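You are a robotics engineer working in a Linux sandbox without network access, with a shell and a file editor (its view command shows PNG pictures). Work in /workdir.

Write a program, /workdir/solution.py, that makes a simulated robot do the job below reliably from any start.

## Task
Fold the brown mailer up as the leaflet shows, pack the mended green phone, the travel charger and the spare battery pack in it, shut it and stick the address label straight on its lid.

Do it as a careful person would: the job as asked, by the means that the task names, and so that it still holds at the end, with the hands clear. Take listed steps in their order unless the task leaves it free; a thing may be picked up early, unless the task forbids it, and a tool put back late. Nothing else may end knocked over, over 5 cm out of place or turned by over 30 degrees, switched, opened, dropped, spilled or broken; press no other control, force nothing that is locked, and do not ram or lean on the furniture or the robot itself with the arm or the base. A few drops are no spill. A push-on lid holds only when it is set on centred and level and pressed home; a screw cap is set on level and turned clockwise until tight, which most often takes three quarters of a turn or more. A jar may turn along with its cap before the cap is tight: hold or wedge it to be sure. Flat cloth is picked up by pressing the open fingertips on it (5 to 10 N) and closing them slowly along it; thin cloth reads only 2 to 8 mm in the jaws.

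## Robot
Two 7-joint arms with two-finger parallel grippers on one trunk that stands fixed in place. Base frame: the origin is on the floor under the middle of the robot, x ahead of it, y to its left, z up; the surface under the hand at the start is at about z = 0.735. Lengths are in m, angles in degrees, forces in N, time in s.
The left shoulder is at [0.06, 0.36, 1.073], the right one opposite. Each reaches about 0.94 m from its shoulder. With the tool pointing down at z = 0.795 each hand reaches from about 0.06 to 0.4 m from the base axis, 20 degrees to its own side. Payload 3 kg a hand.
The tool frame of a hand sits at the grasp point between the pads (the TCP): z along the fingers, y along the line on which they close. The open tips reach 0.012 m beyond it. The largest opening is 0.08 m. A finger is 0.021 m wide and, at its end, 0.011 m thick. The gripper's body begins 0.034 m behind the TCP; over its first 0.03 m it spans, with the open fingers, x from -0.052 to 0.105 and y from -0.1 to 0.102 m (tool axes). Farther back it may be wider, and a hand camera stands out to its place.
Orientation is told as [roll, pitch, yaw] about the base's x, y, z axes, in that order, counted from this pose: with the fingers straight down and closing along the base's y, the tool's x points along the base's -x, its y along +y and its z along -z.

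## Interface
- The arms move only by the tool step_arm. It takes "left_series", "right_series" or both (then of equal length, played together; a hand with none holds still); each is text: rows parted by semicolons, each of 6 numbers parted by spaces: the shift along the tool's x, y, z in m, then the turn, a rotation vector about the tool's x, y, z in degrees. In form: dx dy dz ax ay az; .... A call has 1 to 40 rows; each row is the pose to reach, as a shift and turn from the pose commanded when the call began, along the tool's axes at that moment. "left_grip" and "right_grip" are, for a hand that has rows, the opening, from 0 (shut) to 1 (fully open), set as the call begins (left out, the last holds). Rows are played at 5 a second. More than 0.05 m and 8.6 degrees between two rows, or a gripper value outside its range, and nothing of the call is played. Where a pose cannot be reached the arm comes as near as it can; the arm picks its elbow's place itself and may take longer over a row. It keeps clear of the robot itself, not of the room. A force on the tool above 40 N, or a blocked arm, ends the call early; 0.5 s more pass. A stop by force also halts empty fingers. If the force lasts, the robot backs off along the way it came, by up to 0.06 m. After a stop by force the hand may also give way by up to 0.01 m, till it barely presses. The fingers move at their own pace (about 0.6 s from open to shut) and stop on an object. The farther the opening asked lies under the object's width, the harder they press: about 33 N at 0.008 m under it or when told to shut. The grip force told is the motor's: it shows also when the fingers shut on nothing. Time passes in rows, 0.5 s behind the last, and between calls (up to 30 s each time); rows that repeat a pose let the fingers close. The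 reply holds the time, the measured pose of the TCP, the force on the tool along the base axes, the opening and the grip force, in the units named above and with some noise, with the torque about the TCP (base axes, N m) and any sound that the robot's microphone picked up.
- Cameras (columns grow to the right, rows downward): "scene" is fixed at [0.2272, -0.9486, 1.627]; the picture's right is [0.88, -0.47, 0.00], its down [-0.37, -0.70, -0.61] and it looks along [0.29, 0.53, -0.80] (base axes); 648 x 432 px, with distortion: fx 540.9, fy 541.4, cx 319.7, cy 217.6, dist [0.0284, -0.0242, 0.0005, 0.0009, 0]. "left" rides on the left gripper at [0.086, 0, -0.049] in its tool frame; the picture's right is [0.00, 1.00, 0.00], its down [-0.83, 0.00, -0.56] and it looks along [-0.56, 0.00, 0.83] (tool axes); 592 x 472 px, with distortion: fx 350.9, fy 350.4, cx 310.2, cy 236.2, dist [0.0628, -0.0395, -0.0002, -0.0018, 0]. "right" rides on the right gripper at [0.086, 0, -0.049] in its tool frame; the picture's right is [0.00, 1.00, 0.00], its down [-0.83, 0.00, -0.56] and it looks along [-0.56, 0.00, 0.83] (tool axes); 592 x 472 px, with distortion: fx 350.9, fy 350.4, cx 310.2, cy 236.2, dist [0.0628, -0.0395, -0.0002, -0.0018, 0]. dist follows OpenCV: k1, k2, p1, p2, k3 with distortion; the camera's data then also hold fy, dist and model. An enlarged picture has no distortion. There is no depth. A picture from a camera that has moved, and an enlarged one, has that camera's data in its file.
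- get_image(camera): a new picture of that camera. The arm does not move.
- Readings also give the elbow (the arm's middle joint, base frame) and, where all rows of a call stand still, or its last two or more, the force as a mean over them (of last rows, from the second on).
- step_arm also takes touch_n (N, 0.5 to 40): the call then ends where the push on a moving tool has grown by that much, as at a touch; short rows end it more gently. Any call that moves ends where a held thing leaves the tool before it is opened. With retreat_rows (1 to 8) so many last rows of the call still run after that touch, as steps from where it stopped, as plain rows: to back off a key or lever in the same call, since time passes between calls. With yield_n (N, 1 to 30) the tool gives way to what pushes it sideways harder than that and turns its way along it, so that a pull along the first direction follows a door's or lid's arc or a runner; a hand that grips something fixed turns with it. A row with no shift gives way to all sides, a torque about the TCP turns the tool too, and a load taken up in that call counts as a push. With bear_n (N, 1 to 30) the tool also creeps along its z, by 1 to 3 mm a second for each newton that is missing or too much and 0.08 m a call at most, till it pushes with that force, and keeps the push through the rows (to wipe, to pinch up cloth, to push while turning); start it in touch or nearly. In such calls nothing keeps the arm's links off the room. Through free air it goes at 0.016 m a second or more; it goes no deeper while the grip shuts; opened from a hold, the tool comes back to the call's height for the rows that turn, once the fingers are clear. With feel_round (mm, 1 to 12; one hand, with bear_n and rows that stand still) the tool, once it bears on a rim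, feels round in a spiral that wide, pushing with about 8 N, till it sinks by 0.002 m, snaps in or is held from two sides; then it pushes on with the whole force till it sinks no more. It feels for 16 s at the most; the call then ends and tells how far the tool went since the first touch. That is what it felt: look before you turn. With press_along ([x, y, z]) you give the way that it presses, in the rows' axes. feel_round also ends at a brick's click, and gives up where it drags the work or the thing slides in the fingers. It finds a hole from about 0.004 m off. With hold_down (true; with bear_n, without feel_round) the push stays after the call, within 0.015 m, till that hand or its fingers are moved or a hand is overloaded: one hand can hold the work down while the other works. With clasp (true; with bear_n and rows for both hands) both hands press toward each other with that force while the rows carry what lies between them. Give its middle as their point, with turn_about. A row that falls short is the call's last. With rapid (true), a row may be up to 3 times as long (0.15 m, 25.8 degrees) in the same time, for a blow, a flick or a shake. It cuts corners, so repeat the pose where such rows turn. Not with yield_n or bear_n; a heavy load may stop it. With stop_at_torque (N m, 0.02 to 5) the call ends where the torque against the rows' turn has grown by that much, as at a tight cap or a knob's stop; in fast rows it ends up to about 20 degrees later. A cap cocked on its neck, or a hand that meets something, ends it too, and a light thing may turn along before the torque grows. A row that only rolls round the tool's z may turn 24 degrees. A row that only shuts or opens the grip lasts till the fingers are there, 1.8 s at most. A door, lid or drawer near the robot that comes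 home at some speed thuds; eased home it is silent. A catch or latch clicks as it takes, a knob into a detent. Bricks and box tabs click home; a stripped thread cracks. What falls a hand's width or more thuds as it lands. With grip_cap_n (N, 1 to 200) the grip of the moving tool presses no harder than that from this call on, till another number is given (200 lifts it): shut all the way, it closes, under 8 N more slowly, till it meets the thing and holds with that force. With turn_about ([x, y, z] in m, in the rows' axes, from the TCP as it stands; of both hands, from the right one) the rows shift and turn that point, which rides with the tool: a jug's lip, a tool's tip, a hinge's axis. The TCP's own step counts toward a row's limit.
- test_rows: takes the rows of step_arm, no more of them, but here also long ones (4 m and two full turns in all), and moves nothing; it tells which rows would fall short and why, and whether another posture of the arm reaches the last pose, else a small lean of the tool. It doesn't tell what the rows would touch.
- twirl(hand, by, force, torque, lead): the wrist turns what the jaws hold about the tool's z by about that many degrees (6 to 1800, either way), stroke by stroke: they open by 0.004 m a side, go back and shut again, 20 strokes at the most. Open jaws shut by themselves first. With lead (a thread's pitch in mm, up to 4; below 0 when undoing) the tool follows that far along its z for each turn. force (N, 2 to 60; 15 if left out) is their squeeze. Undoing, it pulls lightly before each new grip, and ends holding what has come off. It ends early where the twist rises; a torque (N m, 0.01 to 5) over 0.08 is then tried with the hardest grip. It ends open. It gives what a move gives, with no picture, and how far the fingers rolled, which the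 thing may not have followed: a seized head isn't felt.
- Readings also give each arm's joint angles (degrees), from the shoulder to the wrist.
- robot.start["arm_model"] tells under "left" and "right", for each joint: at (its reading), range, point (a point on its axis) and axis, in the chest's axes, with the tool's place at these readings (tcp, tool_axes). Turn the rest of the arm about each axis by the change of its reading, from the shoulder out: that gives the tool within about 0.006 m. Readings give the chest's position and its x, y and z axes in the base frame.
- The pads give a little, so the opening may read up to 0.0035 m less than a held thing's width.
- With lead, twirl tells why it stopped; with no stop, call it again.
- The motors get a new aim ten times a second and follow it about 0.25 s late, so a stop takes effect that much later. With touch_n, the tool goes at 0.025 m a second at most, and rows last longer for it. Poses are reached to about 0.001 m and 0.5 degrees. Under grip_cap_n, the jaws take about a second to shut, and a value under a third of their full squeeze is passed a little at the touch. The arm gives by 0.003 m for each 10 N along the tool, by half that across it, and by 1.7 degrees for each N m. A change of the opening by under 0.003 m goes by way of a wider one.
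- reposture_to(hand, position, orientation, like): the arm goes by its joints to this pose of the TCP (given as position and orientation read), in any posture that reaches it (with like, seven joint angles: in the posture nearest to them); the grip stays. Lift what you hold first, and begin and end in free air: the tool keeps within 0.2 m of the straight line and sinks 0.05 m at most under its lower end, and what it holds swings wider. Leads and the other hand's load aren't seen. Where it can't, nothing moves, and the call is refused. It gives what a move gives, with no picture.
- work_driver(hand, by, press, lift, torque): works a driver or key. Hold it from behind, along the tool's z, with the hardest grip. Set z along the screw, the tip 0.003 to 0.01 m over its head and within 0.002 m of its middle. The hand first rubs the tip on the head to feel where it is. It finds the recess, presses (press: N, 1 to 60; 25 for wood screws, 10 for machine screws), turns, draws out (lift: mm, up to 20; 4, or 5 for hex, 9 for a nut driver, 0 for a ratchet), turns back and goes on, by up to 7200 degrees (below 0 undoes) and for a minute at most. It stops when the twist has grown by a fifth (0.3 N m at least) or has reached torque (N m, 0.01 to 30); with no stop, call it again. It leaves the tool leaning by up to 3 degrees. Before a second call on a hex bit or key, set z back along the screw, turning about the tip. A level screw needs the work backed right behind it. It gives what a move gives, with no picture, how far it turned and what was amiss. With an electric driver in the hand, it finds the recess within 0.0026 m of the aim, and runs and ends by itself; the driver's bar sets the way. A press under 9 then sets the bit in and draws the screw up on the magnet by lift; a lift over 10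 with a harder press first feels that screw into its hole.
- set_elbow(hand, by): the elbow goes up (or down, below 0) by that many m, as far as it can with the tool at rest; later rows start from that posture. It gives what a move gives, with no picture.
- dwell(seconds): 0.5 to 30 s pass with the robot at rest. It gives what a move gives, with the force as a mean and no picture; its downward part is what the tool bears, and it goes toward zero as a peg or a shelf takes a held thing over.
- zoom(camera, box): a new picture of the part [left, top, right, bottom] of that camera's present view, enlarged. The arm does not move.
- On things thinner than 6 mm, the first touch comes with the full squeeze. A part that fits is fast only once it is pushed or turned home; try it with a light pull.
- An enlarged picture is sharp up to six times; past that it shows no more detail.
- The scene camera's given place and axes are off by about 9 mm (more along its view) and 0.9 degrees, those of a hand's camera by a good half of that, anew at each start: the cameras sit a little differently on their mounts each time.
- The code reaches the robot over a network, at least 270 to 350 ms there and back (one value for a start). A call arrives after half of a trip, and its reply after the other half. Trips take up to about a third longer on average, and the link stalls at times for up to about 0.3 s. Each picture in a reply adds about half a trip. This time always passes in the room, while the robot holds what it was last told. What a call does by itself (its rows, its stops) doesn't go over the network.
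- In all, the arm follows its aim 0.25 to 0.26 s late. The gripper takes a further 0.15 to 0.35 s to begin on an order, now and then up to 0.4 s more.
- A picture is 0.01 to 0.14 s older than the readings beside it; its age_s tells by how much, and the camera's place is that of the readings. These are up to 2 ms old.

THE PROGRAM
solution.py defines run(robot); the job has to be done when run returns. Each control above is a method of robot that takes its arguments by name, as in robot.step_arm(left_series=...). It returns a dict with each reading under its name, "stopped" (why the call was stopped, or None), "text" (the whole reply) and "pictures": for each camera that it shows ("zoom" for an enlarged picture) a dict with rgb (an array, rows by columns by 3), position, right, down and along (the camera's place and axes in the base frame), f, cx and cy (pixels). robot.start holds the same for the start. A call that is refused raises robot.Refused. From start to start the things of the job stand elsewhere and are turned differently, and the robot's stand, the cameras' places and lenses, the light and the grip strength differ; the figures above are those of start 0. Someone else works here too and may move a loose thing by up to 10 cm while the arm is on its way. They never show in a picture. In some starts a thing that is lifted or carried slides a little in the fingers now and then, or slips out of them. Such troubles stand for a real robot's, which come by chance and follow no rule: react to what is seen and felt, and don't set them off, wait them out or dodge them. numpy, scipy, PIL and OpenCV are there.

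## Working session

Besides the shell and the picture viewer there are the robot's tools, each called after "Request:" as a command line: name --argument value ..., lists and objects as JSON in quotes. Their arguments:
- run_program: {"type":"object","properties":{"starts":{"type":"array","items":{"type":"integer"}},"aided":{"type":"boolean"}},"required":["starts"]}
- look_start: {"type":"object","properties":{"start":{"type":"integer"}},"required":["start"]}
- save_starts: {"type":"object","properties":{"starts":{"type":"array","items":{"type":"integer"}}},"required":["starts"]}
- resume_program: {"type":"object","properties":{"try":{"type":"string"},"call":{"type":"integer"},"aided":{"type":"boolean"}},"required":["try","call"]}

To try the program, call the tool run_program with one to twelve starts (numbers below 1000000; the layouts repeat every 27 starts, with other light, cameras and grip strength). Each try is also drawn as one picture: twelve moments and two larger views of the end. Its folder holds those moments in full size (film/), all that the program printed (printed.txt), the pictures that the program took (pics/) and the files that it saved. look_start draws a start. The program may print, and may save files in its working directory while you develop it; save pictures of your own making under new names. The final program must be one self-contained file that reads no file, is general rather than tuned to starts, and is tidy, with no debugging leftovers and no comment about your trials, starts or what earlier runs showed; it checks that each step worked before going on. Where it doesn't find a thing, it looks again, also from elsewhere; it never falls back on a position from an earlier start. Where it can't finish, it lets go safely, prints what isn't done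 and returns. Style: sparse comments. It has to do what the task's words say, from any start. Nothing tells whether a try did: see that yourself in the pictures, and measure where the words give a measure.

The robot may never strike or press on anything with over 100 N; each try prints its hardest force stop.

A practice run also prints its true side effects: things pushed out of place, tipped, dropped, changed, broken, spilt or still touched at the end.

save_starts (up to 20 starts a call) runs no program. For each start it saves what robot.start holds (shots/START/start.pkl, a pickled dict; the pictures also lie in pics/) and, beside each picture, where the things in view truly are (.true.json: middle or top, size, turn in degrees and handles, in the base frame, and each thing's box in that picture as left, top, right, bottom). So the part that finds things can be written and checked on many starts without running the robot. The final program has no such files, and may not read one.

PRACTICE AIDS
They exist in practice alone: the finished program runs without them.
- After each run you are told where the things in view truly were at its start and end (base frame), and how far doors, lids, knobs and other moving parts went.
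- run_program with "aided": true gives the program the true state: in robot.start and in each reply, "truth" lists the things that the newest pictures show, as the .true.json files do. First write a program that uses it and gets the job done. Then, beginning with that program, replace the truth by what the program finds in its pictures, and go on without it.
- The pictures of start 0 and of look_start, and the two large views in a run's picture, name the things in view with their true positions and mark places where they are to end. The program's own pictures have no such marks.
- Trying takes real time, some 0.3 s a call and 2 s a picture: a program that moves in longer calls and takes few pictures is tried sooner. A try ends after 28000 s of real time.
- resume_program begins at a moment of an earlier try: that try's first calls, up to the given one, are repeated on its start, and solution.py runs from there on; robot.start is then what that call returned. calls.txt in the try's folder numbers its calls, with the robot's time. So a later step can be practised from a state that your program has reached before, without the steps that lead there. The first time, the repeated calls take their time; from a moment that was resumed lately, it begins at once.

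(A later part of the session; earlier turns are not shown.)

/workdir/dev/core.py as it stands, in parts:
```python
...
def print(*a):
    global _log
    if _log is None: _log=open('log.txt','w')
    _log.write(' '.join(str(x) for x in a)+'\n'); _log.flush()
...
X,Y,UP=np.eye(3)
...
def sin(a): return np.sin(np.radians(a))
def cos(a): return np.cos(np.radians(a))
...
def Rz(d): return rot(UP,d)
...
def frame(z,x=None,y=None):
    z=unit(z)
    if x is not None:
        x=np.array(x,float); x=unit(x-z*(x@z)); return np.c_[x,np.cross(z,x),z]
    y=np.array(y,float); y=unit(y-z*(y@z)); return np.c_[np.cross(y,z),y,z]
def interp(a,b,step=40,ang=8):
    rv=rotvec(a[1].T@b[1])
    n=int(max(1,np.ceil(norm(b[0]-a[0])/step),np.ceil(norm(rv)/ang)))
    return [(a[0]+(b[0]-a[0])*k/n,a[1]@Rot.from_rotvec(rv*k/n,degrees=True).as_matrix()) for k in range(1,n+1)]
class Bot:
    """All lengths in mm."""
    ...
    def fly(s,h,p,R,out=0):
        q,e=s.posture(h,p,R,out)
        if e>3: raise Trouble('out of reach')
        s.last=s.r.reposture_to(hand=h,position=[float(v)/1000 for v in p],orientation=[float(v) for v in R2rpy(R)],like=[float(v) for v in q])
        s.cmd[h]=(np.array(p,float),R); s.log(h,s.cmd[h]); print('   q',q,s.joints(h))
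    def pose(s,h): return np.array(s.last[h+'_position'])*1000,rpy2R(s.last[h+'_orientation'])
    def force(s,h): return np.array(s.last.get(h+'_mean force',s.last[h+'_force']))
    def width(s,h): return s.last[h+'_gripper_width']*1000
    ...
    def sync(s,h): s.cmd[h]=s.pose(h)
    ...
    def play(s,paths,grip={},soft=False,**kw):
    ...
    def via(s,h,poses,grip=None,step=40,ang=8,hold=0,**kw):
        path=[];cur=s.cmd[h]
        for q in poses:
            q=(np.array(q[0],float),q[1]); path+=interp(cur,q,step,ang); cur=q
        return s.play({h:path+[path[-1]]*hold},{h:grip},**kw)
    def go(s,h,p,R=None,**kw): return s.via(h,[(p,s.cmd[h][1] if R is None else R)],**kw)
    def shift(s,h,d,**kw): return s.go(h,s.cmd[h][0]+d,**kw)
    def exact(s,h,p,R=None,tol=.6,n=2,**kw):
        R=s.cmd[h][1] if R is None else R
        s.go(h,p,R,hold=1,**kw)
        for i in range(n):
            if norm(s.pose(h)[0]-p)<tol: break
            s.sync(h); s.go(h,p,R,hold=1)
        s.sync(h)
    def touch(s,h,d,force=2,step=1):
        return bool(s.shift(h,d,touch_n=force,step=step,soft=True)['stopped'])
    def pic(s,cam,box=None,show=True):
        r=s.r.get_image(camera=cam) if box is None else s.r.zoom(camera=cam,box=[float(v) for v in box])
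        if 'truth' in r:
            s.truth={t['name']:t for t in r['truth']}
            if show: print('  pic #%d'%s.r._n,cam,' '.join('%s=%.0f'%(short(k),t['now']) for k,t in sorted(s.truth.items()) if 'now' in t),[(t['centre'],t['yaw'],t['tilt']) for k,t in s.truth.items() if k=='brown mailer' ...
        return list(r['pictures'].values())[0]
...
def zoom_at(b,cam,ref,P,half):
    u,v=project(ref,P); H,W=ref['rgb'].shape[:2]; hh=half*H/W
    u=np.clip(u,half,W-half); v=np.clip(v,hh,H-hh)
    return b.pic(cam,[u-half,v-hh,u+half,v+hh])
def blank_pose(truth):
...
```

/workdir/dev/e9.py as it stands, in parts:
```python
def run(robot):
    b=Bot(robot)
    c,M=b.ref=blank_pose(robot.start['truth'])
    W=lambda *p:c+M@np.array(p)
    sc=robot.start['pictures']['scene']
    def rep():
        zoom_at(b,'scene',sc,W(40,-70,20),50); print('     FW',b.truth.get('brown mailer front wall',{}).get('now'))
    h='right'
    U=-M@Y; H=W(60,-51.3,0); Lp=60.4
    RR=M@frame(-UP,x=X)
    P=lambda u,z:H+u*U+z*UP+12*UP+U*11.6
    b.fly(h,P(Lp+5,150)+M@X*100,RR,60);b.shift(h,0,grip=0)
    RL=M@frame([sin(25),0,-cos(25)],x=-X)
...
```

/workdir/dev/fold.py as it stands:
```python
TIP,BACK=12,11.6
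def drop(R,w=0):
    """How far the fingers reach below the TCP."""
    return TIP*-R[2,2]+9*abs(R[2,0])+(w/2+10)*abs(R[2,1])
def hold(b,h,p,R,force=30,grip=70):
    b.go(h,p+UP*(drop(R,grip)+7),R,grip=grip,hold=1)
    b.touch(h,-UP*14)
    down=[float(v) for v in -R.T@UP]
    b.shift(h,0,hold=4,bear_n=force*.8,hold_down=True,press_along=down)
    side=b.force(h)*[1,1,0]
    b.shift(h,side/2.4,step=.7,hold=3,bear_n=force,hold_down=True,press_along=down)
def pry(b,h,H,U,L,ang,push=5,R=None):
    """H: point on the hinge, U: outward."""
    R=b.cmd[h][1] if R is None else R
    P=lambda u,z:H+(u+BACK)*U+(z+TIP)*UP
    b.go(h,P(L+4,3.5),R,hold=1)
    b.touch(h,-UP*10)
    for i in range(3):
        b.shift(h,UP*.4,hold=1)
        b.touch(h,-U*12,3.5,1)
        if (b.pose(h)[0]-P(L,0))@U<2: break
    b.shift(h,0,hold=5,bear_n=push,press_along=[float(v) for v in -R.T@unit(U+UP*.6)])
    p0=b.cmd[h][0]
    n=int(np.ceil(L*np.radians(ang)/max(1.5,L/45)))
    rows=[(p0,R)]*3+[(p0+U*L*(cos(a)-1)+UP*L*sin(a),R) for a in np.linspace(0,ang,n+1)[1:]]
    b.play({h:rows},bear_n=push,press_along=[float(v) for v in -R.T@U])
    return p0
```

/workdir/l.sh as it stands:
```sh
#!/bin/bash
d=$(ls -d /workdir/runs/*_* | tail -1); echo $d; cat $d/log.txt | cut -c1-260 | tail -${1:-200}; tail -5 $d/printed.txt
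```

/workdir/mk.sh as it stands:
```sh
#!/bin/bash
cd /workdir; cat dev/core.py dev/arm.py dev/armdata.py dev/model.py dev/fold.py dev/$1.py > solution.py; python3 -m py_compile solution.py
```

Request:
run_program --starts '[15]' --aided true

```text
start 15: the program ran to its end; ended at 36 s after 15 calls; force stops 0; side effects: pk box is still touched; picture: runs/031_start15/film.png
truly, at the start (base frame, m): brown mailer middle [0.504, -0.378, 0.738], turned -69.0 degrees; mended green phone middle [0.439, -0.641, 0.743], turned -89.0 degrees; brown mailer inside top [0.508, -0.376, 0.74], turned -69.0 degrees; travel charger middle [0.737, -0.673, 0.745], turned -80.0 degrees; spare battery pack middle [0.579, -0.725, 0.743], turned 26.0 degrees; address label middle [0.529, -0.034, 0.81], turned -87.0 degrees; label feeder middle [0.572, -0.032, 0.772], turned -87.0 degrees; brown mailer left inner wall middle [0.435, -0.2, 0.738], turned to -0.0 degrees (shut 90.0, open 0.0); brown mailer front wall middle [0.428, -0.407, 0.738], turned to 0.0 degrees (shut 90.0, open 0.0); brown mailer left wall top middle [0.447, -0.231, 0.738], turned to -0.0 degrees (shut 90.0, open 0.0); brown mailer left front ear middle [0.388, -0.302, 0.738], turned to -0.0 degrees (shut 90.0, open 0.0); brown mailer left back ear middle [0.538, -0.243, 0.738], turned to 0.0 degrees (shut 90.0, open 0.0); brown mailer right front ear middle [0.471, -0.512, 0.738], turned to -0.0 degrees (shut 90.0, open 0.0); brown mailer left outer wall middle [0.459, -0.262, 0.738], turned to -0.0 degrees (shut 90.0, open 0.0); brown mailer left lid wing middle [0.618, -0.221, 0.738], turned to 0.0 degrees (shut 90.0, open 0.0); thumb nut middle [0.44, 0.105, 0.744], turned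 90.0 degrees
truly, at the end (base frame, m): brown mailer middle [0.505, -0.378, 0.738], turned -69.0 degrees; mended green phone middle [0.439, -0.641, 0.743], turned -89.0 degrees; brown mailer inside top [0.508, -0.376, 0.74], turned -69.0 degrees; travel charger middle [0.737, -0.673, 0.745], turned -80.0 degrees; spare battery pack middle [0.579, -0.725, 0.743], turned 26.0 degrees; address label middle [0.529, -0.034, 0.81], turned -87.0 degrees; brown mailer right front ear middle [0.471, -0.512, 0.739], turned to 0.0 degrees (shut 90.0, open 0.0); brown mailer front wall middle [0.429, -0.408, 0.738], turned to 0.0 degrees (shut 90.0, open 0.0); brown mailer left outer wall middle [0.459, -0.262, 0.739], turned to 0.1 degrees (shut 90.0, open 0.0); brown mailer back wall middle [0.581, -0.348, 0.738], turned to 0.0 degrees (shut 90.0, open 0.0); brown mailer left front ear middle [0.389, -0.303, 0.739], turned to 0.0 degrees (shut 90.0, open 0.0); brown mailer left back ear middle [0.539, -0.244, 0.739], turned to 0.0 degrees (shut 90.0, open 0.0); brown mailer left wall top middle [0.447, -0.231, 0.739], turned to -0.0 degrees (shut 90.0, open 0.0); brown mailer right outer wall middle [0.55, -0.493, 0.738], turned to 0.0 degrees (shut 90.0, open 0.0); brown mailer left inner wall middle [0.435, -0.2, 0.739], turned to -0.0 degrees (shut 90.0, open 0.0); brown mailer right wall top middle [0.563, -0.525, 0.739], turned to -0.0 degrees (shut 90.0, open 0.0)
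truly, parts that move: brown mailer left inner wall turns from 90 (shut) to 0 (open) degrees: -0 at the start, -0 to -0 on the way, -0 at the end; brown mailer front wall turns from 90 (shut) to 0 (open) degrees: 0 at the start, 0 to 0 on the way, 0 at the end; brown mailer left wall top turns from 90 (shut) to 0 (open) degrees: -0 at the start, -0 to -0 on the way, -0 at the end; brown mailer left front ear turns from 90 (shut) to 0 (open) degrees: -0 at the start, -0 to -0 on the way, 0 at the end; brown mailer left back ear turns from 90 (shut) to 0 (open) degrees: 0 at the start, 0 to 0 on the way, 0 at the end; brown mailer right front ear turns from 90 (shut) to 0 (open) degrees: -0 at the start, -0 to -0 on the way, 0 at the end; brown mailer left outer wall turns from 90 (shut) to 0 (open) degrees: -0 at the start, -0 to 0.1 on the way, 0.1 at the end; brown mailer left lid wing turns from 90 (shut) to 0 (open) degrees: 0 at the start, 0 to 0 on the way, 0 at the end
```

```bash
cd /workdir && ./l.sh | grep -v "pic #" | tail -n +7
```

```text
#5 t=10 l [-50.9  -0.9  20.8] err [-0.9 -0.9 -0.9] 0.3 F [-0.8 -0.7  0.1] w 69.9 g 182 
#6 t=13 l [-50.4  -0.6  16.9] err [-0.4 -0.6  9.2] 0.3 F [-0.1  0.8  1.1] w 69.9 g 185 touch
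#7 t=15 l [-50.3  -0.5  16.4] err [-0.3 -0.5 -0.5] 0.4 F [-8.6 -2.9 18.3] w 69.9 g 185 
#8 t=17 l [-50.4  -0.5  16.4] err [3.2 0.7 0. ] 0.8 F [-5.3 -1.3 30.1] w 69.9 g 188 
#9 t=20 r [  62.1 -127.2   51.9] err [ 2.1  1.1 -0.1] 0.3 F [0.5 0.4 0. ] w 0.0 g 70 
#10 t=21 r [  63.5 -128.3   13.4] err [ 3.5 -1.  -2.1] 0.3 F [-0.2 -0.5 -0.5] w 0.0 g 65 
#11 t=23 r [  61.1 -127.5   10.5] err [ 1.1 -0.2  5. ] 0.3 F [-0.1 -0.9  1.6] w 0.0 g 63 touch
#12 t=24 r [  60.9 -127.6   10.5] err [ 0.9 -0.3 -0.4] 0.3 F [ 1.1 -0.4  0.1] w 0.0 g 62 
#13 t=26 r [  60.6 -125.2   11.1] err [ 0.6 -9.9  0.2] 0.3 F [ 0.9 -0.4  1.2] w 0.0 g 61 touch
#14 t=29 r [  61.2 -122.5   10.5] err [ 1.2  2.7 -0.4] 0.2 F [-0.7 -1.1  3.2] w 0.0 g 60 
#15 t=35 r [ 61.3 -95.8  42.3] err [ 1.3 17.5 -0.2] 0.3 F [-0.5  1.1  0. ] w 0.0 g 59 
     FW 0.0
off [-0.   0.3 -1.2]
```

```bash
cd /workdir && cat > dev/e10.py <<'EOF'
def run(robot):
    b=Bot(robot)
    c,M=b.ref=np.array([504.3,-377.8,738.5]),Rz(-69)
    W=lambda *p:c+M@np.array(p)
    h='right'; U=-M@Y
    b.log=lambda *a:None
    def profile(name,R,p,grip):
        b.go(h,p+UP*30,R,grip=grip,hold=3); b.exact(h,p+UP*4,R); b.touch(h,-UP*10,step=.6)
        z0=b.pose(h)[0][2]; print(name,'z0',z0-c[2])
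        for dz in (.1,.6,1.1,1.6,2.1,2.6):
            b.sync(h); b.exact(h,np.r_[p[:2],z0+dz],R,tol=.15,n=2)
            b.touch(h,-U*10,2.5,.6)
            b.shift(h,-U*.8,hold=4)
            q=M.T@(b.pose(h)[0]-c)
            print('  dz %.2f  y %.2f'%(b.pose(h)[0][2]-z0,q[1]+111.7),M.T@b.force(h))
            b.shift(h,U*4)
        b.shift(h,UP*30+U*10)
    profile('back',M@frame(-UP,x=X),W(60,-111.7-14.5,10.5),0)
    profile('back tilt',M@frame([0,sin(8),-cos(8)],x=X),W(60,-111.7-16.5,11.5),0)
    profile('back tilt in',M@frame([0,-sin(8),-cos(8)],x=X),W(60,-111.7-13,11.5),0)
    profile('pad',M@frame([0,-sin(6),-cos(6)],x=X),W(60,-111.7-3+41,15.5),80)
    profile('x',M@frame(-UP,x=-Y),W(75,-111.7-13.5,10.5),0)
EOF
./mk.sh e10
```

```text
(no output)
```

Request:
resume_program --try "031_start15" --call 9 --aided true

```text
start 15: the program ran to its end; ended at 360 s after 207 calls; force stops 0; side effects: pk box is still touched; picture: runs/032_start15/film.png
truly, at the start (base frame, m): brown mailer middle [0.504, -0.378, 0.738], turned -69.0 degrees; mended green phone middle [0.439, -0.641, 0.743], turned -89.0 degrees; brown mailer inside top [0.508, -0.376, 0.74], turned -69.0 degrees; travel charger middle [0.737, -0.673, 0.745], turned -80.0 degrees; spare battery pack middle [0.579, -0.725, 0.743], turned 26.0 degrees; address label middle [0.529, -0.034, 0.81], turned -87.0 degrees; label feeder middle [0.572, -0.032, 0.772], turned -87.0 degrees; brown mailer left inner wall middle [0.435, -0.2, 0.738], turned to -0.0 degrees (shut 90.0, open 0.0); brown mailer front wall middle [0.428, -0.407, 0.738], turned to 0.0 degrees (shut 90.0, open 0.0); brown mailer left wall top middle [0.447, -0.231, 0.738], turned to -0.0 degrees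 (shut 90.0, open 0.0); brown mailer left front ear middle [0.388, -0.302, 0.738], turned to -0.0 degrees (shut 90.0, open 0.0); brown mailer left back ear middle [0.538, -0.243, 0.738], turned to 0.0 degrees (shut 90.0, open 0.0); brown mailer right front ear middle [0.471, -0.512, 0.738], turned to -0.0 degrees (shut 90.0, open 0.0); brown mailer left outer wall middle [0.459, -0.262, 0.738], turned to -0.0 degrees (shut 90.0, open 0.0); brown mailer left lid wing middle [0.618, -0.221, 0.738], turned to 0.0 degrees (shut 90.0, open 0.0); thumb nut middle [0.44, 0.105, 0.744], turned 90.0 degrees
truly, at the end (base frame, m): brown mailer middle [0.505, -0.378, 0.738], turned -69.0 degrees; mended green phone middle [0.439, -0.641, 0.743], turned -89.0 degrees; brown mailer inside top [0.509, -0.376, 0.74], turned -69.0 degrees; travel charger middle [0.737, -0.673, 0.745], turned -80.0 degrees; spare battery pack middle [0.579, -0.725, 0.743], turned 26.0 degrees; address label middle [0.529, -0.034, 0.81], turned -87.0 degrees; brown mailer left outer wall middle [0.46, -0.263, 0.739], turned to 0.2 degrees (shut 90.0, open 0.0); brown mailer right front ear middle [0.471, -0.512, 0.739], turned to -0.0 degrees (shut 90.0, open 0.0); brown mailer front wall middle [0.429, -0.408, 0.739], turned to 0.2 degrees (shut 90.0, open 0.0); brown mailer back wall middle [0.582, -0.348, 0.738], turned to 0.0 degrees (shut 90.0, open 0.0); brown mailer left front ear middle [0.389, -0.303, 0.739], turned to 0.1 degrees (shut 90.0, open 0.0); brown mailer left back ear middle [0.539, -0.244, 0.739], turned to 0.1 degrees (shut 90.0, open 0.0); brown mailer left wall top middle [0.447, -0.231, 0.739], turned to -0.0 degrees (shut 90.0, open 0.0); brown mailer left inner wall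 middle [0.435, -0.2, 0.739], turned to -0.0 degrees (shut 90.0, open 0.0); brown mailer right outer wall middle [0.55, -0.493, 0.739], turned to 0.0 degrees (shut 90.0, open 0.0); brown mailer right wall top middle [0.563, -0.525, 0.739], turned to -0.0 degrees (shut 90.0, open 0.0)
truly, parts that move: brown mailer left inner wall turns from 90 (shut) to 0 (open) degrees: -0 at the start, -0 to -0 on the way, -0 at the end; brown mailer front wall turns from 90 (shut) to 0 (open) degrees: 0 at the start, 0 to 0.6 on the way, 0.2 at the end; brown mailer left wall top turns from 90 (shut) to 0 (open) degrees: -0 at the start, -0 to -0 on the way, -0 at the end; brown mailer left front ear turns from 90 (shut) to 0 (open) degrees: -0 at the start, -0 to 0.1 on the way, 0.1 at the end; brown mailer left back ear turns from 90 (shut) to 0 (open) degrees: 0 at the start, 0 to 0.1 on the way, 0.1 at the end; brown mailer right front ear turns from 90 (shut) to 0 (open) degrees: -0 at the start, -0 to -0 on the way, -0 at the end; brown mailer left outer wall turns from 90 (shut) to 0 (open) degrees: -0 at the start, -0 to 0.2 on the way, 0.2 at the end; brown mailer left lid wing turns from 90 (shut) to 0 (open) degrees: 0 at the start, 0 to 0 on the way, 0 at the end
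```

```bash
cd /workdir && ./l.sh
```

```text
/workdir/runs/032_start15
back z0 10.600000000000023
  dz -0.20  y -13.13 [ 0.1 -0.9  3. ]
  dz 0.70  y -10.26 [-0.3 -1.   0.3]
  dz 1.00  y -10.28 [-2.1 -2.8  1.5]
  dz 1.60  y -10.08 [-1.2 -1.4 -0.2]
  dz 1.90  y -10.18 [-2.1 -2.9 -0.1]
  dz 2.80  y -10.02 [-1.1 -2.7 -0.2]
back tilt z0 11.899999999999977
  dz 0.00  y -16.04 [-0.4  0.1  3.4]
  dz 0.10  y -13.70 [-0.2 -0.3  1.2]
  dz 0.90  y -4.92 [ 0.2 -0.3  0.1]
  dz 1.40  y -5.12 [ 0. -0.  0.]
  dz 2.10  y -5.99 [-0.1 -0.1  0.1]
  dz 1.80  y -6.70 [-0.   0.1  0.1]
back tilt in z0 11.600000000000023
  dz 0.00  y -13.24 [-2.1 -1.   2.9]
  dz 0.10  y -10.77 [0.7 0.9 1.4]
  dz 1.50  y -8.27 [-0.9 -1.8  1.2]
  dz 1.40  y -7.87 [ 1.1 -2.3  1.5]
  dz 2.10  y -8.15 [-0.6 -0.9  0.7]
  dz 3.50  y -5.11 [0.1 0.3 0.3]
pad z0 18.699999999999932
  dz -0.40  y 38.88 [-0.7 -1.6  1.9]
  dz 0.60  y 49.65 [ 0.2 -0.1  0.1]
  dz 2.50  y 48.75 [-0.   0.2 -0.3]
  dz 1.70  y 49.65 [-0.1  0.1 -0.1]
  dz 2.60  y 48.46 [ 0.1  0.1 -0.3]
  dz 3.20  y 49.01 [ 0.2  0.2 -0. ]
x z0 10.5
  dz 0.10  y -12.52 [-0.1 -0.6  0.2]
  dz 0.30  y -11.82 [ 0.3  0.1 -0. ]
  dz 0.70  y -9.77 [ 0.9 -3.  -0.1]
  dz 1.20  y -9.82 [-0.1 -1.6 -0.2]
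  dz 2.00  y -9.69 [-0.  -2.5 -0.3]
  dz 2.40  y -9.81 [ 0.1 -2.4 -0.1]
```

```bash
cd /workdir && python3 - <<'EOF'
s=open('/workdir/dev/fold.py').read()
a=s.index("def pry")
s=s[:a]+'''def pry(b,h,H,U,L,ang,push=7,R=None):
    """H: point on the hinge, U: outward."""
    R=b.cmd[h][1] if R is None else R
    P=lambda u,z:H+(u+BACK)*U+(z+TIP)*UP
    b.go(h,P(L+3,3.5),R,hold=1)
    b.touch(h,-UP*10)
    b.shift(h,UP*.3)
    b.touch(h,-U*12,4,1)
    along=[float(v) for v in -R.T@U]
    for i in range(4):
        b.shift(h,-UP*max(0,b.pose(h)[0][2]-P(0,-1.2)[2]),hold=5,bear_n=push,press_along=along)
        if b.force(h)@U>.7*push and b.pose(h)[0][2]<P(0,-.6)[2]: break
    p0=b.cmd[h][0]
    n=int(np.ceil(L*np.radians(ang)/max(1.5,L/45)))
    rows=[(p0,R)]+[(p0+U*L*(cos(a)-1)+UP*L*sin(a),R) for a in np.r_[ang/n*np.array([.3,.8]),np.linspace(0,ang,n+1)[2:]]]
    b.play({h:rows},bear_n=push,press_along=along)
    return p0
'''
s=s.replace("12,11.6","12,11")
open('/workdir/dev/fold.py','w').write(s)
s=open('/workdir/dev/e9.py').read()
s=s.replace("U*11.6","U*11")
open('/workdir/dev/e9.py','w').write(s)
EOF
./mk.sh e9
```

```text
(no output)
```

Request:
run_program --starts '[15]' --aided true

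```text
start 15: the program ran to its end; ended at 57 s after 28 calls; force stops 0; side effects: pk box left side is still touched; picture: runs/033_start15/film.png
truly, at the start (base frame, m): brown mailer middle [0.504, -0.378, 0.738], turned -69.0 degrees; mended green phone middle [0.439, -0.641, 0.743], turned -89.0 degrees; brown mailer inside top [0.508, -0.376, 0.74], turned -69.0 degrees; travel charger middle [0.737, -0.673, 0.745], turned -80.0 degrees; spare battery pack middle [0.579, -0.725, 0.743], turned 26.0 degrees; address label middle [0.529, -0.034, 0.81], turned -87.0 degrees; label feeder middle [0.572, -0.032, 0.772], turned -87.0 degrees; brown mailer left inner wall middle [0.435, -0.2, 0.738], turned to -0.0 degrees (shut 90.0, open 0.0); brown mailer front wall middle [0.428, -0.407, 0.738], turned to 0.0 degrees (shut 90.0, open 0.0); brown mailer left wall top middle [0.447, -0.231, 0.738], turned to -0.0 degrees (shut 90.0, open 0.0); brown mailer left front ear middle [0.388, -0.302, 0.738], turned to -0.0 degrees (shut 90.0, open 0.0); brown mailer left back ear middle [0.538, -0.243, 0.738], turned to 0.0 degrees (shut 90.0, open 0.0); brown mailer right front ear middle [0.471, -0.512, 0.738], turned to -0.0 degrees (shut 90.0, open 0.0); brown mailer left outer wall middle [0.459, -0.262, 0.738], turned to -0.0 degrees (shut 90.0, open 0.0); brown mailer left lid wing middle [0.618, -0.221, 0.738], turned to 0.0 degrees (shut 90.0, open 0.0); thumb nut middle [0.44, 0.105, 0.744], turned 90.0 degrees
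truly, at the end (base frame, m): brown mailer middle [0.491, -0.334, 0.739], turned -69.0 degrees; mended green phone middle [0.439, -0.641, 0.743], turned -89.0 degrees; brown mailer inside top [0.495, -0.333, 0.74], turned -69.0 degrees; travel charger middle [0.737, -0.673, 0.745], turned -80.0 degrees; spare battery pack middle [0.579, -0.725, 0.743], turned 26.0 degrees; address label middle [0.529, -0.034, 0.81], turned -87.0 degrees; brown mailer left outer wall middle [0.446, -0.218, 0.738], turned to -0.1 degrees (shut 90.0, open 0.0); brown mailer left wall top middle [0.434, -0.187, 0.738], turned to 1.3 degrees (shut 90.0, open 0.0); brown mailer right front ear middle [0.458, -0.468, 0.747], turned to 0.9 degrees (shut 90.0, open 0.0); brown mailer left inner wall middle [0.422, -0.156, 0.739], turned to 0.1 degrees (shut 90.0, open 0.0); brown mailer left front ear middle [0.376, -0.258, 0.747], turned to 1.4 degrees (shut 90.0, open 0.0); brown mailer left back ear middle [0.525, -0.2, 0.739], turned to 1.3 degrees (shut 90.0, open 0.0); brown mailer right outer wall middle [0.536, -0.45, 0.739], turned to 0.0 degrees (shut 90.0, open 0.0); brown mailer right wall top middle [0.548, -0.481, 0.739], turned to 0.0 degrees (shut 90.0, open 0.0); brown mailer front wall middle [0.416, -0.363, 0.747], turned to 15.6 degrees (shut 90.0, open 0.0); brown mailer right inner wall middle [0.56, -0.512, 0.739], turned to -0.0 degrees (shut 90.0, open 0.0)
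truly, parts that move: brown mailer left inner wall turns from 90 (shut) to 0 (open) degrees: -0 at the start, -0 to 0.1 on the way, 0.1 at the end; brown mailer front wall turns from 90 (shut) to 0 (open) degrees: 0 at the start, 0 to 38.8 on the way, 15.6 at the end; brown mailer left wall top turns from 90 (shut) to 0 (open) degrees: -0 at the start, -0 to 1.3 on the way, 1.3 at the end; brown mailer left front ear turns from 90 (shut) to 0 (open) degrees: -0 at the start, -0 to 1.4 on the way, 1.4 at the end; brown mailer left back ear turns from 90 (shut) to 0 (open) degrees: 0 at the start, 0 to 2.1 on the way, 1.3 at the end; brown mailer right front ear turns from 90 (shut) to 0 (open) degrees: -0 at the start, -0.1 to 6.3 on the way, 0.9 at the end; brown mailer left outer wall turns from 90 (shut) to 0 (open) degrees: -0 at the start, -0.1 to 2.2 on the way, -0.1 at the end; brown mailer left lid wing turns from 90 (shut) to 0 (open) degrees: 0 at the start, 0 to 0 on the way, 0 at the end
```

```bash
cd /workdir && ./l.sh | grep -v "pic #" | tail -n +12
```

```text
#10 t=20 r [  62.2 -127.1   14.1] err [ 2.2 -1.4 -1.4] 0.2 F [-0.4 -0.2 -0.6] w 0.0 g 62 
#11 t=22 r [  60.  -126.3   10.4] err [-0.  -0.6  4.9] 0.1 F [-1.2 -0.8  2.8] w 0.0 g 61 touch
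#12 t=24 r [  59.7 -126.5   10.8] err [-0.3 -0.8  0.1] 0.1 F [-0.5 -0.4  0.1] w 0.0 g 60 
#13 t=26 r [  59.1 -122.1   11. ] err [-0.9 -8.4  0.3] 0.2 F [-0.3 -2.  -0.3] w 0.0 g 58 touch
#14 t=28 r [  59.2 -121.6   10.8] err [-0.8  0.5  0.3] 0.4 F [-1.3 -6.5  1.1] w 0.0 g 58 
#15 t=34 r [  59.5 -107.    43.9] err [-0.5  4.8  0.5] 0.2 F [0.1 1.  0.1] w 0.0 g 59 
     FW 4.9
off [-0.   1.1 -1.2]
#17 t=37 r [  59.5 -129.    10.9] err [-0.5  0.8  0.1] 0.1 F [-0.3 -0.2  0.4] w 0.0 g 62 
     FW 4.9
#19 t=38 l [-50.2   0.1  16.6] err [  3.6   0.6 -11.8] 0.7 F [ 6.9  0.5 11.5] w 69.9 g 62 
#20 t=40 l [-172.5    0.2   16.4] err [ 7.5  0.2 -5.3] 1.6 F [13.   1.1 22.6] w 69.9 g 178 
#21 t=42 l [-172.8    0.2   16.8] err [7.2 0.2 9.1] 1.5 F [-1.2  0.7  2.4] w 69.9 g 177 touch
#22 t=44 l [-172.8    0.2   16.4] err [ 7.2  0.2 -0.4] 1.8 F [-7.8 -1.4 20. ] w 69.9 g 178 
#23 t=46 l [-172.8    0.2   16.3] err [10.4  0.8 -0.1] 2.3 F [-4.2 -1.  29.6] w 69.9 g 178 
#24 t=50 r [  62.3 -102.    49.9] err [ 2.3 -2.   0.1] 0.3 F [ 7.2 -7.7  1.3] w 0.0 g 168 
     FW 38.8
#26 t=52 r [  58.7 -123.7   14. ] err [-1.3  0.9  0.6] 0.1 F [-0.3  0.  -0.1] w 0.0 g 175 
     FW 15.9
#28 t=57 r [ 59.9 -81.6  59.3] err [-0.1  1.   0.8] 0.1 F [ 0.1 -0.3 -0.1] w 0.0 g 158 
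     FW 15.6
```

```bash
cd /workdir && cat >> dev/fold.py <<'EOF'
def let_go(b,h,up=15):
    b.sync(h); b.shift(h,UP*(up+12),step=8); b.sync(h)
EOF
cat > dev/e11.py <<'EOF'
def run(robot):
    b=Bot(robot)
    b.pic('scene',show=False); sc=b.pic('scene',[150,150,450,350])
    c,M=b.ref=blank_pose(b.truth.values())
    sc=b.pic('scene',show=False)
    W=lambda *p:c+M@np.array(p)
    def rep():
        zoom_at(b,'scene',sc,W(40,-70,20),50); a=b.truth.get('brown mailer front wall',{}).get('now'); print('     FW',a,b.truth['brown mailer']['centre'],b.truth['brown mailer']['tilt']); return a
    h='right'
    U=-M@Y; H=W(60,-51.3,0); Lp=60.4
    RR=M@frame(-UP,x=X); RL=M@frame([sin(25),0,-cos(25)],x=-X)
    P=lambda u,z:H+u*U+z*UP+12*UP+U*11
    def arc2(a):
        if a<=90:
            return P(Lp*cos(a)+1.5*sin(a)-np.interp(a,[0,30,60,90],[1.5,2,1,0]),Lp*sin(a)-np.interp(a,[5,45,90],[6.5,8,10]))
        r=50; return P(r*cos(a)+1.5*sin(a),r*sin(a)-1.5*cos(a))
    t0=5
    for t,wait in ((40,0),(70,0),(90,0),(90,30),(110,0),(130,0),(150,0),(165,0)):
        if t==70:
            let_go(b,'left'); hold(b,'left',W(-178,0,0),RL,30)
        b.via(h,[(arc2(x),RR) for x in np.arange(t0,t,5)]+[(arc2(t),RR)],hold=5)
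        if rep()<t-20: return
        if wait:
            print(M.T@np.array(robot.dwell(seconds=wait)['right_force']))
        t0=max(5,int(.6*(t-14))-8)
        b.via(h,[(arc2(x),RR) for x in np.arange(t,t0,-10)]+[(arc2(t0)+U*3,RR)],hold=1); rep()
EOF
./mk.sh e11
```

```text
(no output)
```

Request:
resume_program --try "033_start15" --call 17 --aided true

```text
start 15: the program ran to its end; ended at 43 s after 5 calls; force stops 2, the hardest at 40 N; side effects: pk box is still touched; picture: runs/034_start15/film.png
truly, at the start (base frame, m): brown mailer middle [0.504, -0.378, 0.738], turned -69.0 degrees; mended green phone middle [0.439, -0.641, 0.743], turned -89.0 degrees; brown mailer inside top [0.508, -0.376, 0.74], turned -69.0 degrees; travel charger middle [0.737, -0.673, 0.745], turned -80.0 degrees; spare battery pack middle [0.579, -0.725, 0.743], turned 26.0 degrees; address label middle [0.529, -0.034, 0.81], turned -87.0 degrees; label feeder middle [0.572, -0.032, 0.772], turned -87.0 degrees; brown mailer left inner wall middle [0.435, -0.2, 0.738], turned to -0.0 degrees (shut 90.0, open 0.0); brown mailer front wall middle [0.428, -0.407, 0.738], turned to 0.0 degrees (shut 90.0, open 0.0); brown mailer left wall top middle [0.447, -0.231, 0.738], turned to -0.0 degrees (shut 90.0, open 0.0); brown mailer left front ear middle [0.388, -0.302, 0.738], turned to -0.0 degrees (shut 90.0, open 0.0); brown mailer left back ear middle [0.538, -0.243, 0.738], turned to 0.0 degrees (shut 90.0, open 0.0); brown mailer right front ear middle [0.471, -0.512, 0.738], turned to -0.0 degrees (shut 90.0, open 0.0); brown mailer left outer wall middle [0.459, -0.262, 0.738], turned to -0.0 degrees (shut 90.0, open 0.0); brown mailer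 left lid wing middle [0.618, -0.221, 0.738], turned to 0.0 degrees (shut 90.0, open 0.0); thumb nut middle [0.44, 0.105, 0.744], turned 90.0 degrees
truly, at the end (base frame, m): brown mailer middle [0.513, -0.373, 0.739], turned -67.0 degrees; mended green phone middle [0.439, -0.641, 0.743], turned -89.0 degrees; brown mailer inside top [0.517, -0.371, 0.74], turned -67.0 degrees; travel charger middle [0.737, -0.673, 0.745], turned -80.0 degrees; spare battery pack middle [0.579, -0.725, 0.743], turned 26.0 degrees; address label middle [0.529, -0.034, 0.81], turned -87.0 degrees; brown mailer right front ear middle [0.483, -0.508, 0.739], turned to 0.1 degrees (shut 90.0, open 0.0); brown mailer left outer wall middle [0.464, -0.259, 0.739], turned to 0.0 degrees (shut 90.0, open 0.0); brown mailer front wall middle [0.438, -0.405, 0.739], turned to 0.0 degrees (shut 90.0, open 0.0); brown mailer left front ear middle [0.394, -0.301, 0.739], turned to 0.0 degrees (shut 90.0, open 0.0); brown mailer back wall middle [0.588, -0.341, 0.738], turned to -0.0 degrees (shut 90.0, open 0.0); brown mailer left back ear middle [0.543, -0.238, 0.739], turned to 0.1 degrees (shut 90.0, open 0.0); brown mailer left wall top middle [0.451, -0.228, 0.739], turned to -0.0 degrees (shut 90.0, open 0.0); brown mailer right outer wall middle [0.562, -0.487, 0.739], turned to 0.0 degrees (shut 90.0, open 0.0); brown mailer left inner wall middle [0.438, -0.198, 0.739], turned to -0.0 degrees (shut 90.0, open 0.0); brown mailer right wall top middle [0.575, -0.518, 0.739], turned to -0.0 degrees (shut 90.0, open 0.0)
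truly, parts that move: brown mailer left inner wall turns from 90 (shut) to 0 (open) degrees: -0 at the start, -0 to -0 on the way, -0 at the end; brown mailer front wall turns from 90 (shut) to 0 (open) degrees: 0 at the start, 0 to 0.2 on the way, 0 at the end; brown mailer left wall top turns from 90 (shut) to 0 (open) degrees: -0 at the start, -0 to -0 on the way, -0 at the end; brown mailer left front ear turns from 90 (shut) to 0 (open) degrees: -0 at the start, -0 to -0 on the way, 0 at the end; brown mailer left back ear turns from 90 (shut) to 0 (open) degrees: 0 at the start, 0 to 0.1 on the way, 0.1 at the end; brown mailer right front ear turns from 90 (shut) to 0 (open) degrees: -0 at the start, -0 to 0.1 on the way, 0.1 at the end; brown mailer left outer wall turns from 90 (shut) to 0 (open) degrees: -0 at the start, -0 to 0.2 on the way, 0 at the end; brown mailer left lid wing turns from 90 (shut) to 0 (open) degrees: 0 at the start, 0 to 0 on the way, 0 at the end
```

```bash
cd /workdir && ./l.sh | grep -v "pic #"
```

```text
/workdir/runs/034_start15
#5 t=42 r [  59.3 -108.9   42.7] err [-0.7 -1.1 -0.3] 0.2 F [ 0.  -0.   0.1] w 0.0 g 55 
     FW 0.0 [0.513, -0.373, 0.739] 0
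```

```bash
cd /workdir && cat > dev/e11.py <<'EOF'
def run(robot):
    b=Bot(robot)
    c,M=b.ref=blank_pose(robot.start['truth'])
    sc=robot.start['pictures']['scene']
    W=lambda *p:c+M@np.array(p)
    def rep():
        zoom_at(b,'scene',sc,W(40,-70,20),50); a=b.truth.get('brown mailer front wall',{}).get('now'); print('     FW',a,b.truth['brown mailer']['centre'],b.truth['brown mailer']['tilt']); return a
    h='right'
    U=-M@Y; H=W(60,-51.3,0); Lp=60.4
    RR=M@frame(-UP,x=X); RL=M@frame([sin(25),0,-cos(25)],x=-X)
    P=lambda u,z:H+u*U+z*UP+12*UP+U*11
    b.fly(h,P(Lp+5,150)+M@X*100,RR,60);b.shift(h,0,grip=0)
    b.fly('left',W(-50,0,150),RL,60); hold(b,'left',W(-50,0,0),RL,30)
    for i in range(3):
        b.go(h,P(Lp+5,40),RR)
        p0=pry(b,h,H,U,Lp,22,9); rep()
        b.via(h,[(P(Lp*cos(x),Lp*sin(x)-1)+U*(2+(22-x)*.15),RR) for x in np.arange(18,-.1,-6)],hold=1)
        if rep()>3: break
    off=(p0-P(Lp,0))*[1,1,0]; print(M.T@off)
    def arc2(a):
        if a<=90:
            return off+P(Lp*cos(a)+1.5*sin(a)-np.interp(a,[0,30,60,90],[1,1.5,.5,0]),Lp*sin(a)-np.interp(a,[5,45,90],[6.5,8,10]))
        r=50; return off+P(r*cos(a)+1.5*sin(a),r*sin(a)-1.5*cos(a))
    t0=5
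    for t,wait in ((40,0),(70,0),(90,0),(90,30),(110,0),(130,0),(150,0),(165,0)):
        if t==70:
            let_go(b,'left'); hold(b,'left',W(-178,0,0),RL,30)
        b.via(h,[(arc2(x),RR) for x in np.arange(t0,t,5)]+[(arc2(t),RR)],hold=5)
        if rep()<t-25: return
        if wait:
            print(M.T@np.array(robot.dwell(seconds=wait)['right_force']))
        t0=max(5,int(.6*(t-14))-8)
        b.via(h,[(arc2(x),RR) for x in np.arange(t,t0,-10)]+[(arc2(t0)+U*3,RR)],hold=1); rep()
EOF
./mk.sh e11
```

```text
(no output)
```

Request:
run_program --starts '[15]' --aided true

```text
start 15: the program crashed; ended at 80 s after 39 calls; force stops 2, the hardest at 40 N; side effects: pk box front is still touched; picture: runs/035_start15/film.png
truly, at the start (base frame, m): brown mailer middle [0.504, -0.378, 0.738], turned -69.0 degrees; mended green phone middle [0.439, -0.641, 0.743], turned -89.0 degrees; brown mailer inside top [0.508, -0.376, 0.74], turned -69.0 degrees; travel charger middle [0.737, -0.673, 0.745], turned -80.0 degrees; spare battery pack middle [0.579, -0.725, 0.743], turned 26.0 degrees; address label middle [0.529, -0.034, 0.81], turned -87.0 degrees; label feeder middle [0.572, -0.032, 0.772], turned -87.0 degrees; brown mailer left inner wall middle [0.435, -0.2, 0.738], turned to -0.0 degrees (shut 90.0, open 0.0); brown mailer front wall middle [0.428, -0.407, 0.738], turned to 0.0 degrees (shut 90.0, open 0.0); brown mailer left wall top middle [0.447, -0.231, 0.738], turned to -0.0 degrees (shut 90.0, open 0.0); brown mailer left front ear middle [0.388, -0.302, 0.738], turned to -0.0 degrees (shut 90.0, open 0.0); brown mailer left back ear middle [0.538, -0.243, 0.738], turned to 0.0 degrees (shut 90.0, open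 0.0); brown mailer right front ear middle [0.471, -0.512, 0.738], turned to -0.0 degrees (shut 90.0, open 0.0); brown mailer left outer wall middle [0.459, -0.262, 0.738], turned to -0.0 degrees (shut 90.0, open 0.0); brown mailer left lid wing middle [0.618, -0.221, 0.738], turned to 0.0 degrees (shut 90.0, open 0.0); thumb nut middle [0.44, 0.105, 0.744], turned 90.0 degrees
truly, at the end (base frame, m): brown mailer middle [0.565, -0.34, 0.739], turned -59.0 degrees; mended green phone middle [0.439, -0.641, 0.743], turned -89.0 degrees; brown mailer inside top [0.568, -0.338, 0.74], turned -59.0 degrees; travel charger middle [0.737, -0.673, 0.745], turned -80.0 degrees; spare battery pack middle [0.579, -0.725, 0.743], turned 26.0 degrees; address label middle [0.529, -0.034, 0.81], turned -87.0 degrees; brown mailer front wall middle [0.495, -0.383, 0.739], turned to 0.0 degrees (shut 90.0, open 0.0); brown mailer left front ear middle [0.437, -0.286, 0.739], turned to 0.1 degrees (shut 90.0, open 0.0); brown mailer left outer wall middle [0.5, -0.234, 0.739], turned to 0.0 degrees (shut 90.0, open 0.0); brown mailer left wall top middle [0.482, -0.206, 0.739], turned to -0.0 degrees (shut 90.0, open 0.0); brown mailer right front ear middle [0.555, -0.478, 0.739], turned to 0.0 degrees (shut 90.0, open 0.0); brown mailer back wall middle [0.635, -0.297, 0.739], turned to -0.0 degrees (shut 90.0, open 0.0); brown mailer left inner wall middle [0.465, -0.178, 0.739], turned to -0.0 degrees (shut 90.0, open 0.0); brown mailer left back ear middle [0.574, -0.202, 0.739], turned to 0.0 degrees (shut 90.0, open 0.0); brown mailer right outer wall middle [0.629, -0.446, 0.739], turned to 0.0 degrees (shut 90.0, open 0.0); brown mailer right back ear middle [0.692,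 -0.394, 0.739], turned to 0.0 degrees (shut 90.0, open 0.0)
truly, parts that move: brown mailer left inner wall turns from 90 (shut) to 0 (open) degrees: -0 at the start, -0 to -0 on the way, -0 at the end; brown mailer front wall turns from 90 (shut) to 0 (open) degrees: 0 at the start, 0 to 0 on the way, 0 at the end; brown mailer left wall top turns from 90 (shut) to 0 (open) degrees: -0 at the start, -0 to -0 on the way, -0 at the end; brown mailer left front ear turns from 90 (shut) to 0 (open) degrees: -0 at the start, -0 to 0.1 on the way, 0.1 at the end; brown mailer left back ear turns from 90 (shut) to 0 (open) degrees: 0 at the start, 0 to 0.1 on the way, 0 at the end; brown mailer right front ear turns from 90 (shut) to 0 (open) degrees: -0 at the start, -0 to -0 on the way, 0 at the end; brown mailer left outer wall turns from 90 (shut) to 0 (open) degrees: -0 at the start, -0 to 0.1 on the way, 0 at the end; brown mailer left lid wing turns from 90 (shut) to 0 (open) degrees: 0 at the start, 0 to 0 on the way, 0 at the end
Traceback (most recent call last):
  File "solution.py", line 274, in run
    p0=pry(b,h,H,U,Lp,22,9); rep()
  File "solution.py", line 250, in pry
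    b.shift(h,-UP*max(0,b.pose(h)[0][2]-P(0,-1.2)[2]),hold=5,bear_n=push,press_along=along)
    ~~~~~~~^^^^^^^^^^^^^^^^^^^^^^^^^^^^^^^^^^^^^^^^^^^^^^^^^^^^^^^^^^^^^^^^^^^^^^^^^^^^^^^^
  File "solution.py", line 99, in shift
    def shift(s,h,d,**kw): return s.go(h,s.cmd[h][0]+d,**kw)
                                  ~~~~^^^^^^^^^^^^^^^^^^^^^^
  File "solution.py", line 98, in go
    def go(s,h,p,R=None,**kw): return s.via(h,[(p,s.cmd[h][1] if R is None else R)],**kw)
                                      ~~~~~^^^^^^^^^^^^^^^^^^^^^^^^^^^^^^^^^^^^^^^^^^^^^^
  File "solution.py", line 97, in via
    return s.play({h:path+[path[-1]]*hold},{h:grip},**kw)
           ~~~~~~^^^^^^^^^^^^^^^^^^^^^^^^^^^^^^^^^^^^^^^^
  File "solution.py", line 90, in play
    if not soft and 'as much as was asked' not in s.last['text']: raise Trouble(s.last['stopped'])
                                                                  ^^^^^^^^^^^^^^^^^^^^^^^^^^^^^^^^
<run_path>.Trouble: stopped in row 3 (right hand): the force on the tool passed its limit at 40 N (the readings are from after the stop); the commanded pose is now the measured one
```

```bash
cd /workdir && ./l.sh | grep -v "pic #" | tail -n +13
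```

```text
#11 t=22 r [  60.7 -127.    10.9] err [ 0.7 -1.3  5.4] 0.1 F [-0.4 -2.4  0.8] w 13.7 g 62 stopped in row 8 (right hand): the force on the tool passed its limit at 40 N (the readings are from after the stop); the commanded pose is now the measured one
#12 t=24 r [  60.4 -126.5   10.5] err [-0.3  0.6 -0.7] 0.0 F [ 0.2 -2.   2.3] w 4.0 g 61 
#13 t=27 r [  60.6 -117.6   10.4] err [-0.1 -2.5 -0.8] 0.0 F [ 0.4 -0.5  2.4] w 4.0 g 57 touch
#14 t=29 r [  60.5 -108.2   10.6] err [-0.2  9.3 -0.6] 0.0 F [ 0.1 -1.5  2.1] w 3.7 g 55 
#15 t=31 r [  60.7 -100.9   10.5] err [ 0.   7.3 -0.7] 0.1 F [ 0.5 -2.   2.4] w 3.6 g 53 
#16 t=34 r [ 59.8 -94.1  10.3] err [-0.9  6.8 -0.9] 0.0 F [-0.3 -1.6  2.3] w 3.7 g 51 
#17 t=36 r [ 60.3 -84.3  10.4] err [-0.4  9.8 -0.8] 0.1 F [ 0.1 -1.1  1.6] w 3.9 g 49 
#18 t=40 r [ 60.1 -34.9  32.6] err [-0.6 45.  -1.2] 0.2 F [0.3 0.4 0.5] w 3.9 g 23 
     FW 0.0 [0.544, -0.354, 0.739] 0
#20 t=43 r [  59.  -127.3   10.6] err [-1.   0.7 -0.4] 0.0 F [-1.  -1.3  2.1] w 3.9 g 61 
     FW 0.0 [0.544, -0.354, 0.738] 0
#22 t=45 r [  58.3 -126.9   50.1] err [-1.7  0.8 -1.9] 0.0 F [ 0.3 -1.6  0.1] w 3.9 g 66 
#23 t=46 r [  58.2 -123.4   14.1] err [-1.8  2.3 -1.4] 0.0 F [-0.3  0.6 -0.1] w 3.9 g 59 
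#24 t=48 r [  59.4 -125.1   10.4] err [-0.6  0.6  4.9] 0.0 F [0.3 0.2 0.1] w 3.9 g 59 touch
#25 t=49 r [  59.4 -125.1   10.5] err [-0.6  0.6 -0.2] 0.0 F [-0.5  0.4 -0.4] w 3.9 g 59 
#26 t=53 r [  59.  -114.6   10.8] err [-1.  -0.9  0.1] 0.0 F [-0.3 -0.3  0.2] w 3.9 g 55 
#27 t=55 r [ 59.4 -98.   10.5] err [-0.6 15.7 -0.2] 0.0 F [ 0.2  0.2 -0. ] w 3.9 g 52 
#28 t=57 r [ 59.4 -82.2  10.6] err [-0.6 15.8 -0.1] 0.0 F [ 0.2  0.1 -0.1] w 3.9 g 49 
#29 t=59 r [ 59.1 -68.2  10.6] err [-0.9 14.  -0.1] 0.0 F [ 0.  -0.   0.3] w 3.9 g 46 
#30 t=61 r [ 59.6 -53.4  10.9] err [-0.4 14.8  0.2] 0.0 F [ 0.  -0.6  0.4] w 3.9 g 34 
#31 t=66 r [59.6 -8.9 33.3] err [-0.4 40.2 -0. ] 0.0 F [-0.6  0.2  0.1] w 4.0 g 14 
     FW -0.0 [0.564, -0.34, 0.739] 0
#33 t=69 r [  59.  -129.1   10.6] err [-1.  -1.1 -0.4] 0.0 F [-0.1 -1.4 -1. ] w 4.0 g 61 
     FW 0.0 [0.564, -0.34, 0.739] 0
#35 t=70 r [  59.1 -128.7   52.7] err [-0.9 -1.   0.7] 0.0 F [0.2 0.2 0.6] w 4.0 g 68 
#36 t=72 r [  57.3 -126.4   16.2] err [-2.7 -0.7  0.7] 0.0 F [-1.1 -0.   0.5] w 4.0 g 59 
#37 t=74 r [  58.3 -125.6   10.8] err [-1.7  0.1  5.3] 0.0 F [ 0.5 -0.5 -0.4] w 4.0 g 59 touch
#38 t=75 r [  58.4 -125.6   10.6] err [-1.6  0.1 -0.5] 0.0 F [-0.5  0.1  0.5] w 4.0 g 60 
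#39 t=78 r [  59.5 -119.1   10.5] err [-0.5 -5.4 -0.6] 0.0 F [-0.2 -0.1 -0.3] w 4.0 g 58 touch
#40 t=80 r [  58.2 -115.9   10.6] err [-1.8  3.2 -0.5] 0.0 F [-0.6 -2.4  4.4] w 4.0 g 55 stopped in row 3 (right hand): the force on the tool passed its limit at 40 N (the readings are from after the stop); the commanded pose is now the measured one
           ~~~~~~^^^^^^^^^^^^^^^^^^^^^^^^^^^^^^^^^^^^^^^^
  File "solution.py", line 90, in play
    if not soft and 'as much as was asked' not in s.last['text']: raise Trouble(s.last['stopped'])
                                                                  ^^^^^^^^^^^^^^^^^^^^^^^^^^^^^^^^
<run_path>.Trouble: stopped in row 3 (right hand): the force on the tool passed its limit at 40 N (the readings are from after the stop); the commanded pose is now the measured one
```

```bash
cd /workdir && ./l.sh | grep -v "pic #" | head -13 | cut -c1-150
```

```text
/workdir/runs/035_start15
#2 t=4 r [ 159.9 -128.   162. ] err [-0.1 -0.3  0. ] 0.1 F [ 0.5 -0.8 -0.1] w 79.9 g 246 
   q [-123.5   11.1   91.9  148.3  -20.3   33.8 -125.8] [-123.1   13.7   91.1  148.   -24.8   34.9 -122.5]
#3 t=6 r [ 159.8 -128.   161.9] err [-0.2 -0.3 -0.1] 0.1 F [-0.   0.3 -0.1] w 0.0 g 246 
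#4 t=8 l [-49.8   0.5 150. ] err [0.2 0.5 0. ] 0.3 F [ 0.6 -0.2  0.3] w 79.8 g 127 
   q [ 35.9  54.6  29.2  77.4 -31.   30.5   4.2] [ 36.9  54.2  27.9  77.3 -29.4  30.4   3.5]
#5 t=10 l [-51.2  -1.1  21. ] err [-1.2 -1.1 -0.7] 0.3 F [ 0.5  0.  -0.6] w 69.9 g 183 
#6 t=13 l [-50.4  -0.4  16.9] err [-0.4 -0.4  9.2] 0.3 F [-0.1  0.9  1. ] w 69.9 g 184 touch
#7 t=14 l [-50.   -0.2  16.4] err [ 0.  -0.2 -0.5] 0.3 F [-9.2 -2.6 18.1] w 69.9 g 186 
#8 t=17 l [-50.1  -0.3  16.4] err [3.7 0.8 0. ] 1.0 F [-0.7 -0.8 29.2] w 69.9 g 188 
#9 t=19 r [  61.9 -127.4   52.8] err [1.9 0.3 0.8] 0.2 F [-0.7 -0.2  0.8] w 0.0 g 69 
#10 t=20 r [  62.7 -127.5   14.2] err [ 2.7 -1.8 -1.3] 0.1 F [-0.5 -0.4  0.5] w 0.0 g 63 
#11 t=22 r [  60.7 -127.    10.9] err [ 0.7 -1.3  5.4] 0.1 F [-0.4 -2.4  0.8] w 13.7 g 62 stopped in row 8 (right hand): the force on the tool passed 
```

```bash
cd /workdir && cat > dev/e12.py <<'EOF'
def run(robot):
    b=Bot(robot)
    c,M=b.ref=blank_pose(robot.start['truth'])
    W=lambda *p:c+M@np.array(p)
    h='right'; b.log=lambda *a:None
    b.fly(h,W(150,130,60),M@frame(-UP,x=X))
    for name,tilt,grip in(('shut',0,0),('shut tilt',3,0),('ajar',0,6),('ajar tilt',3,6)):
        R=M@frame([sin(tilt),0,-cos(tilt)],x=X); out=''
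        for i in range(12):
            b.go(h,W(175+i*2,130-i*2,14),R,grip=grip,hold=1 if i else 5)
            b.touch(h,-UP*7); a='X' if 'passed its limit' in b.last['text'] else '.'
            b.shift(h,M@Y*6-UP*1,step=1,soft=True); a+='X' if 'passed its limit' in b.last['text'] else '.'
            out+=a+'(%.0f,%.0f) '%(b.width(h),b.force(h)[2])
            b.sync(h)
        print(name,out)
EOF
./mk.sh e12
```

```text
(no output)
```

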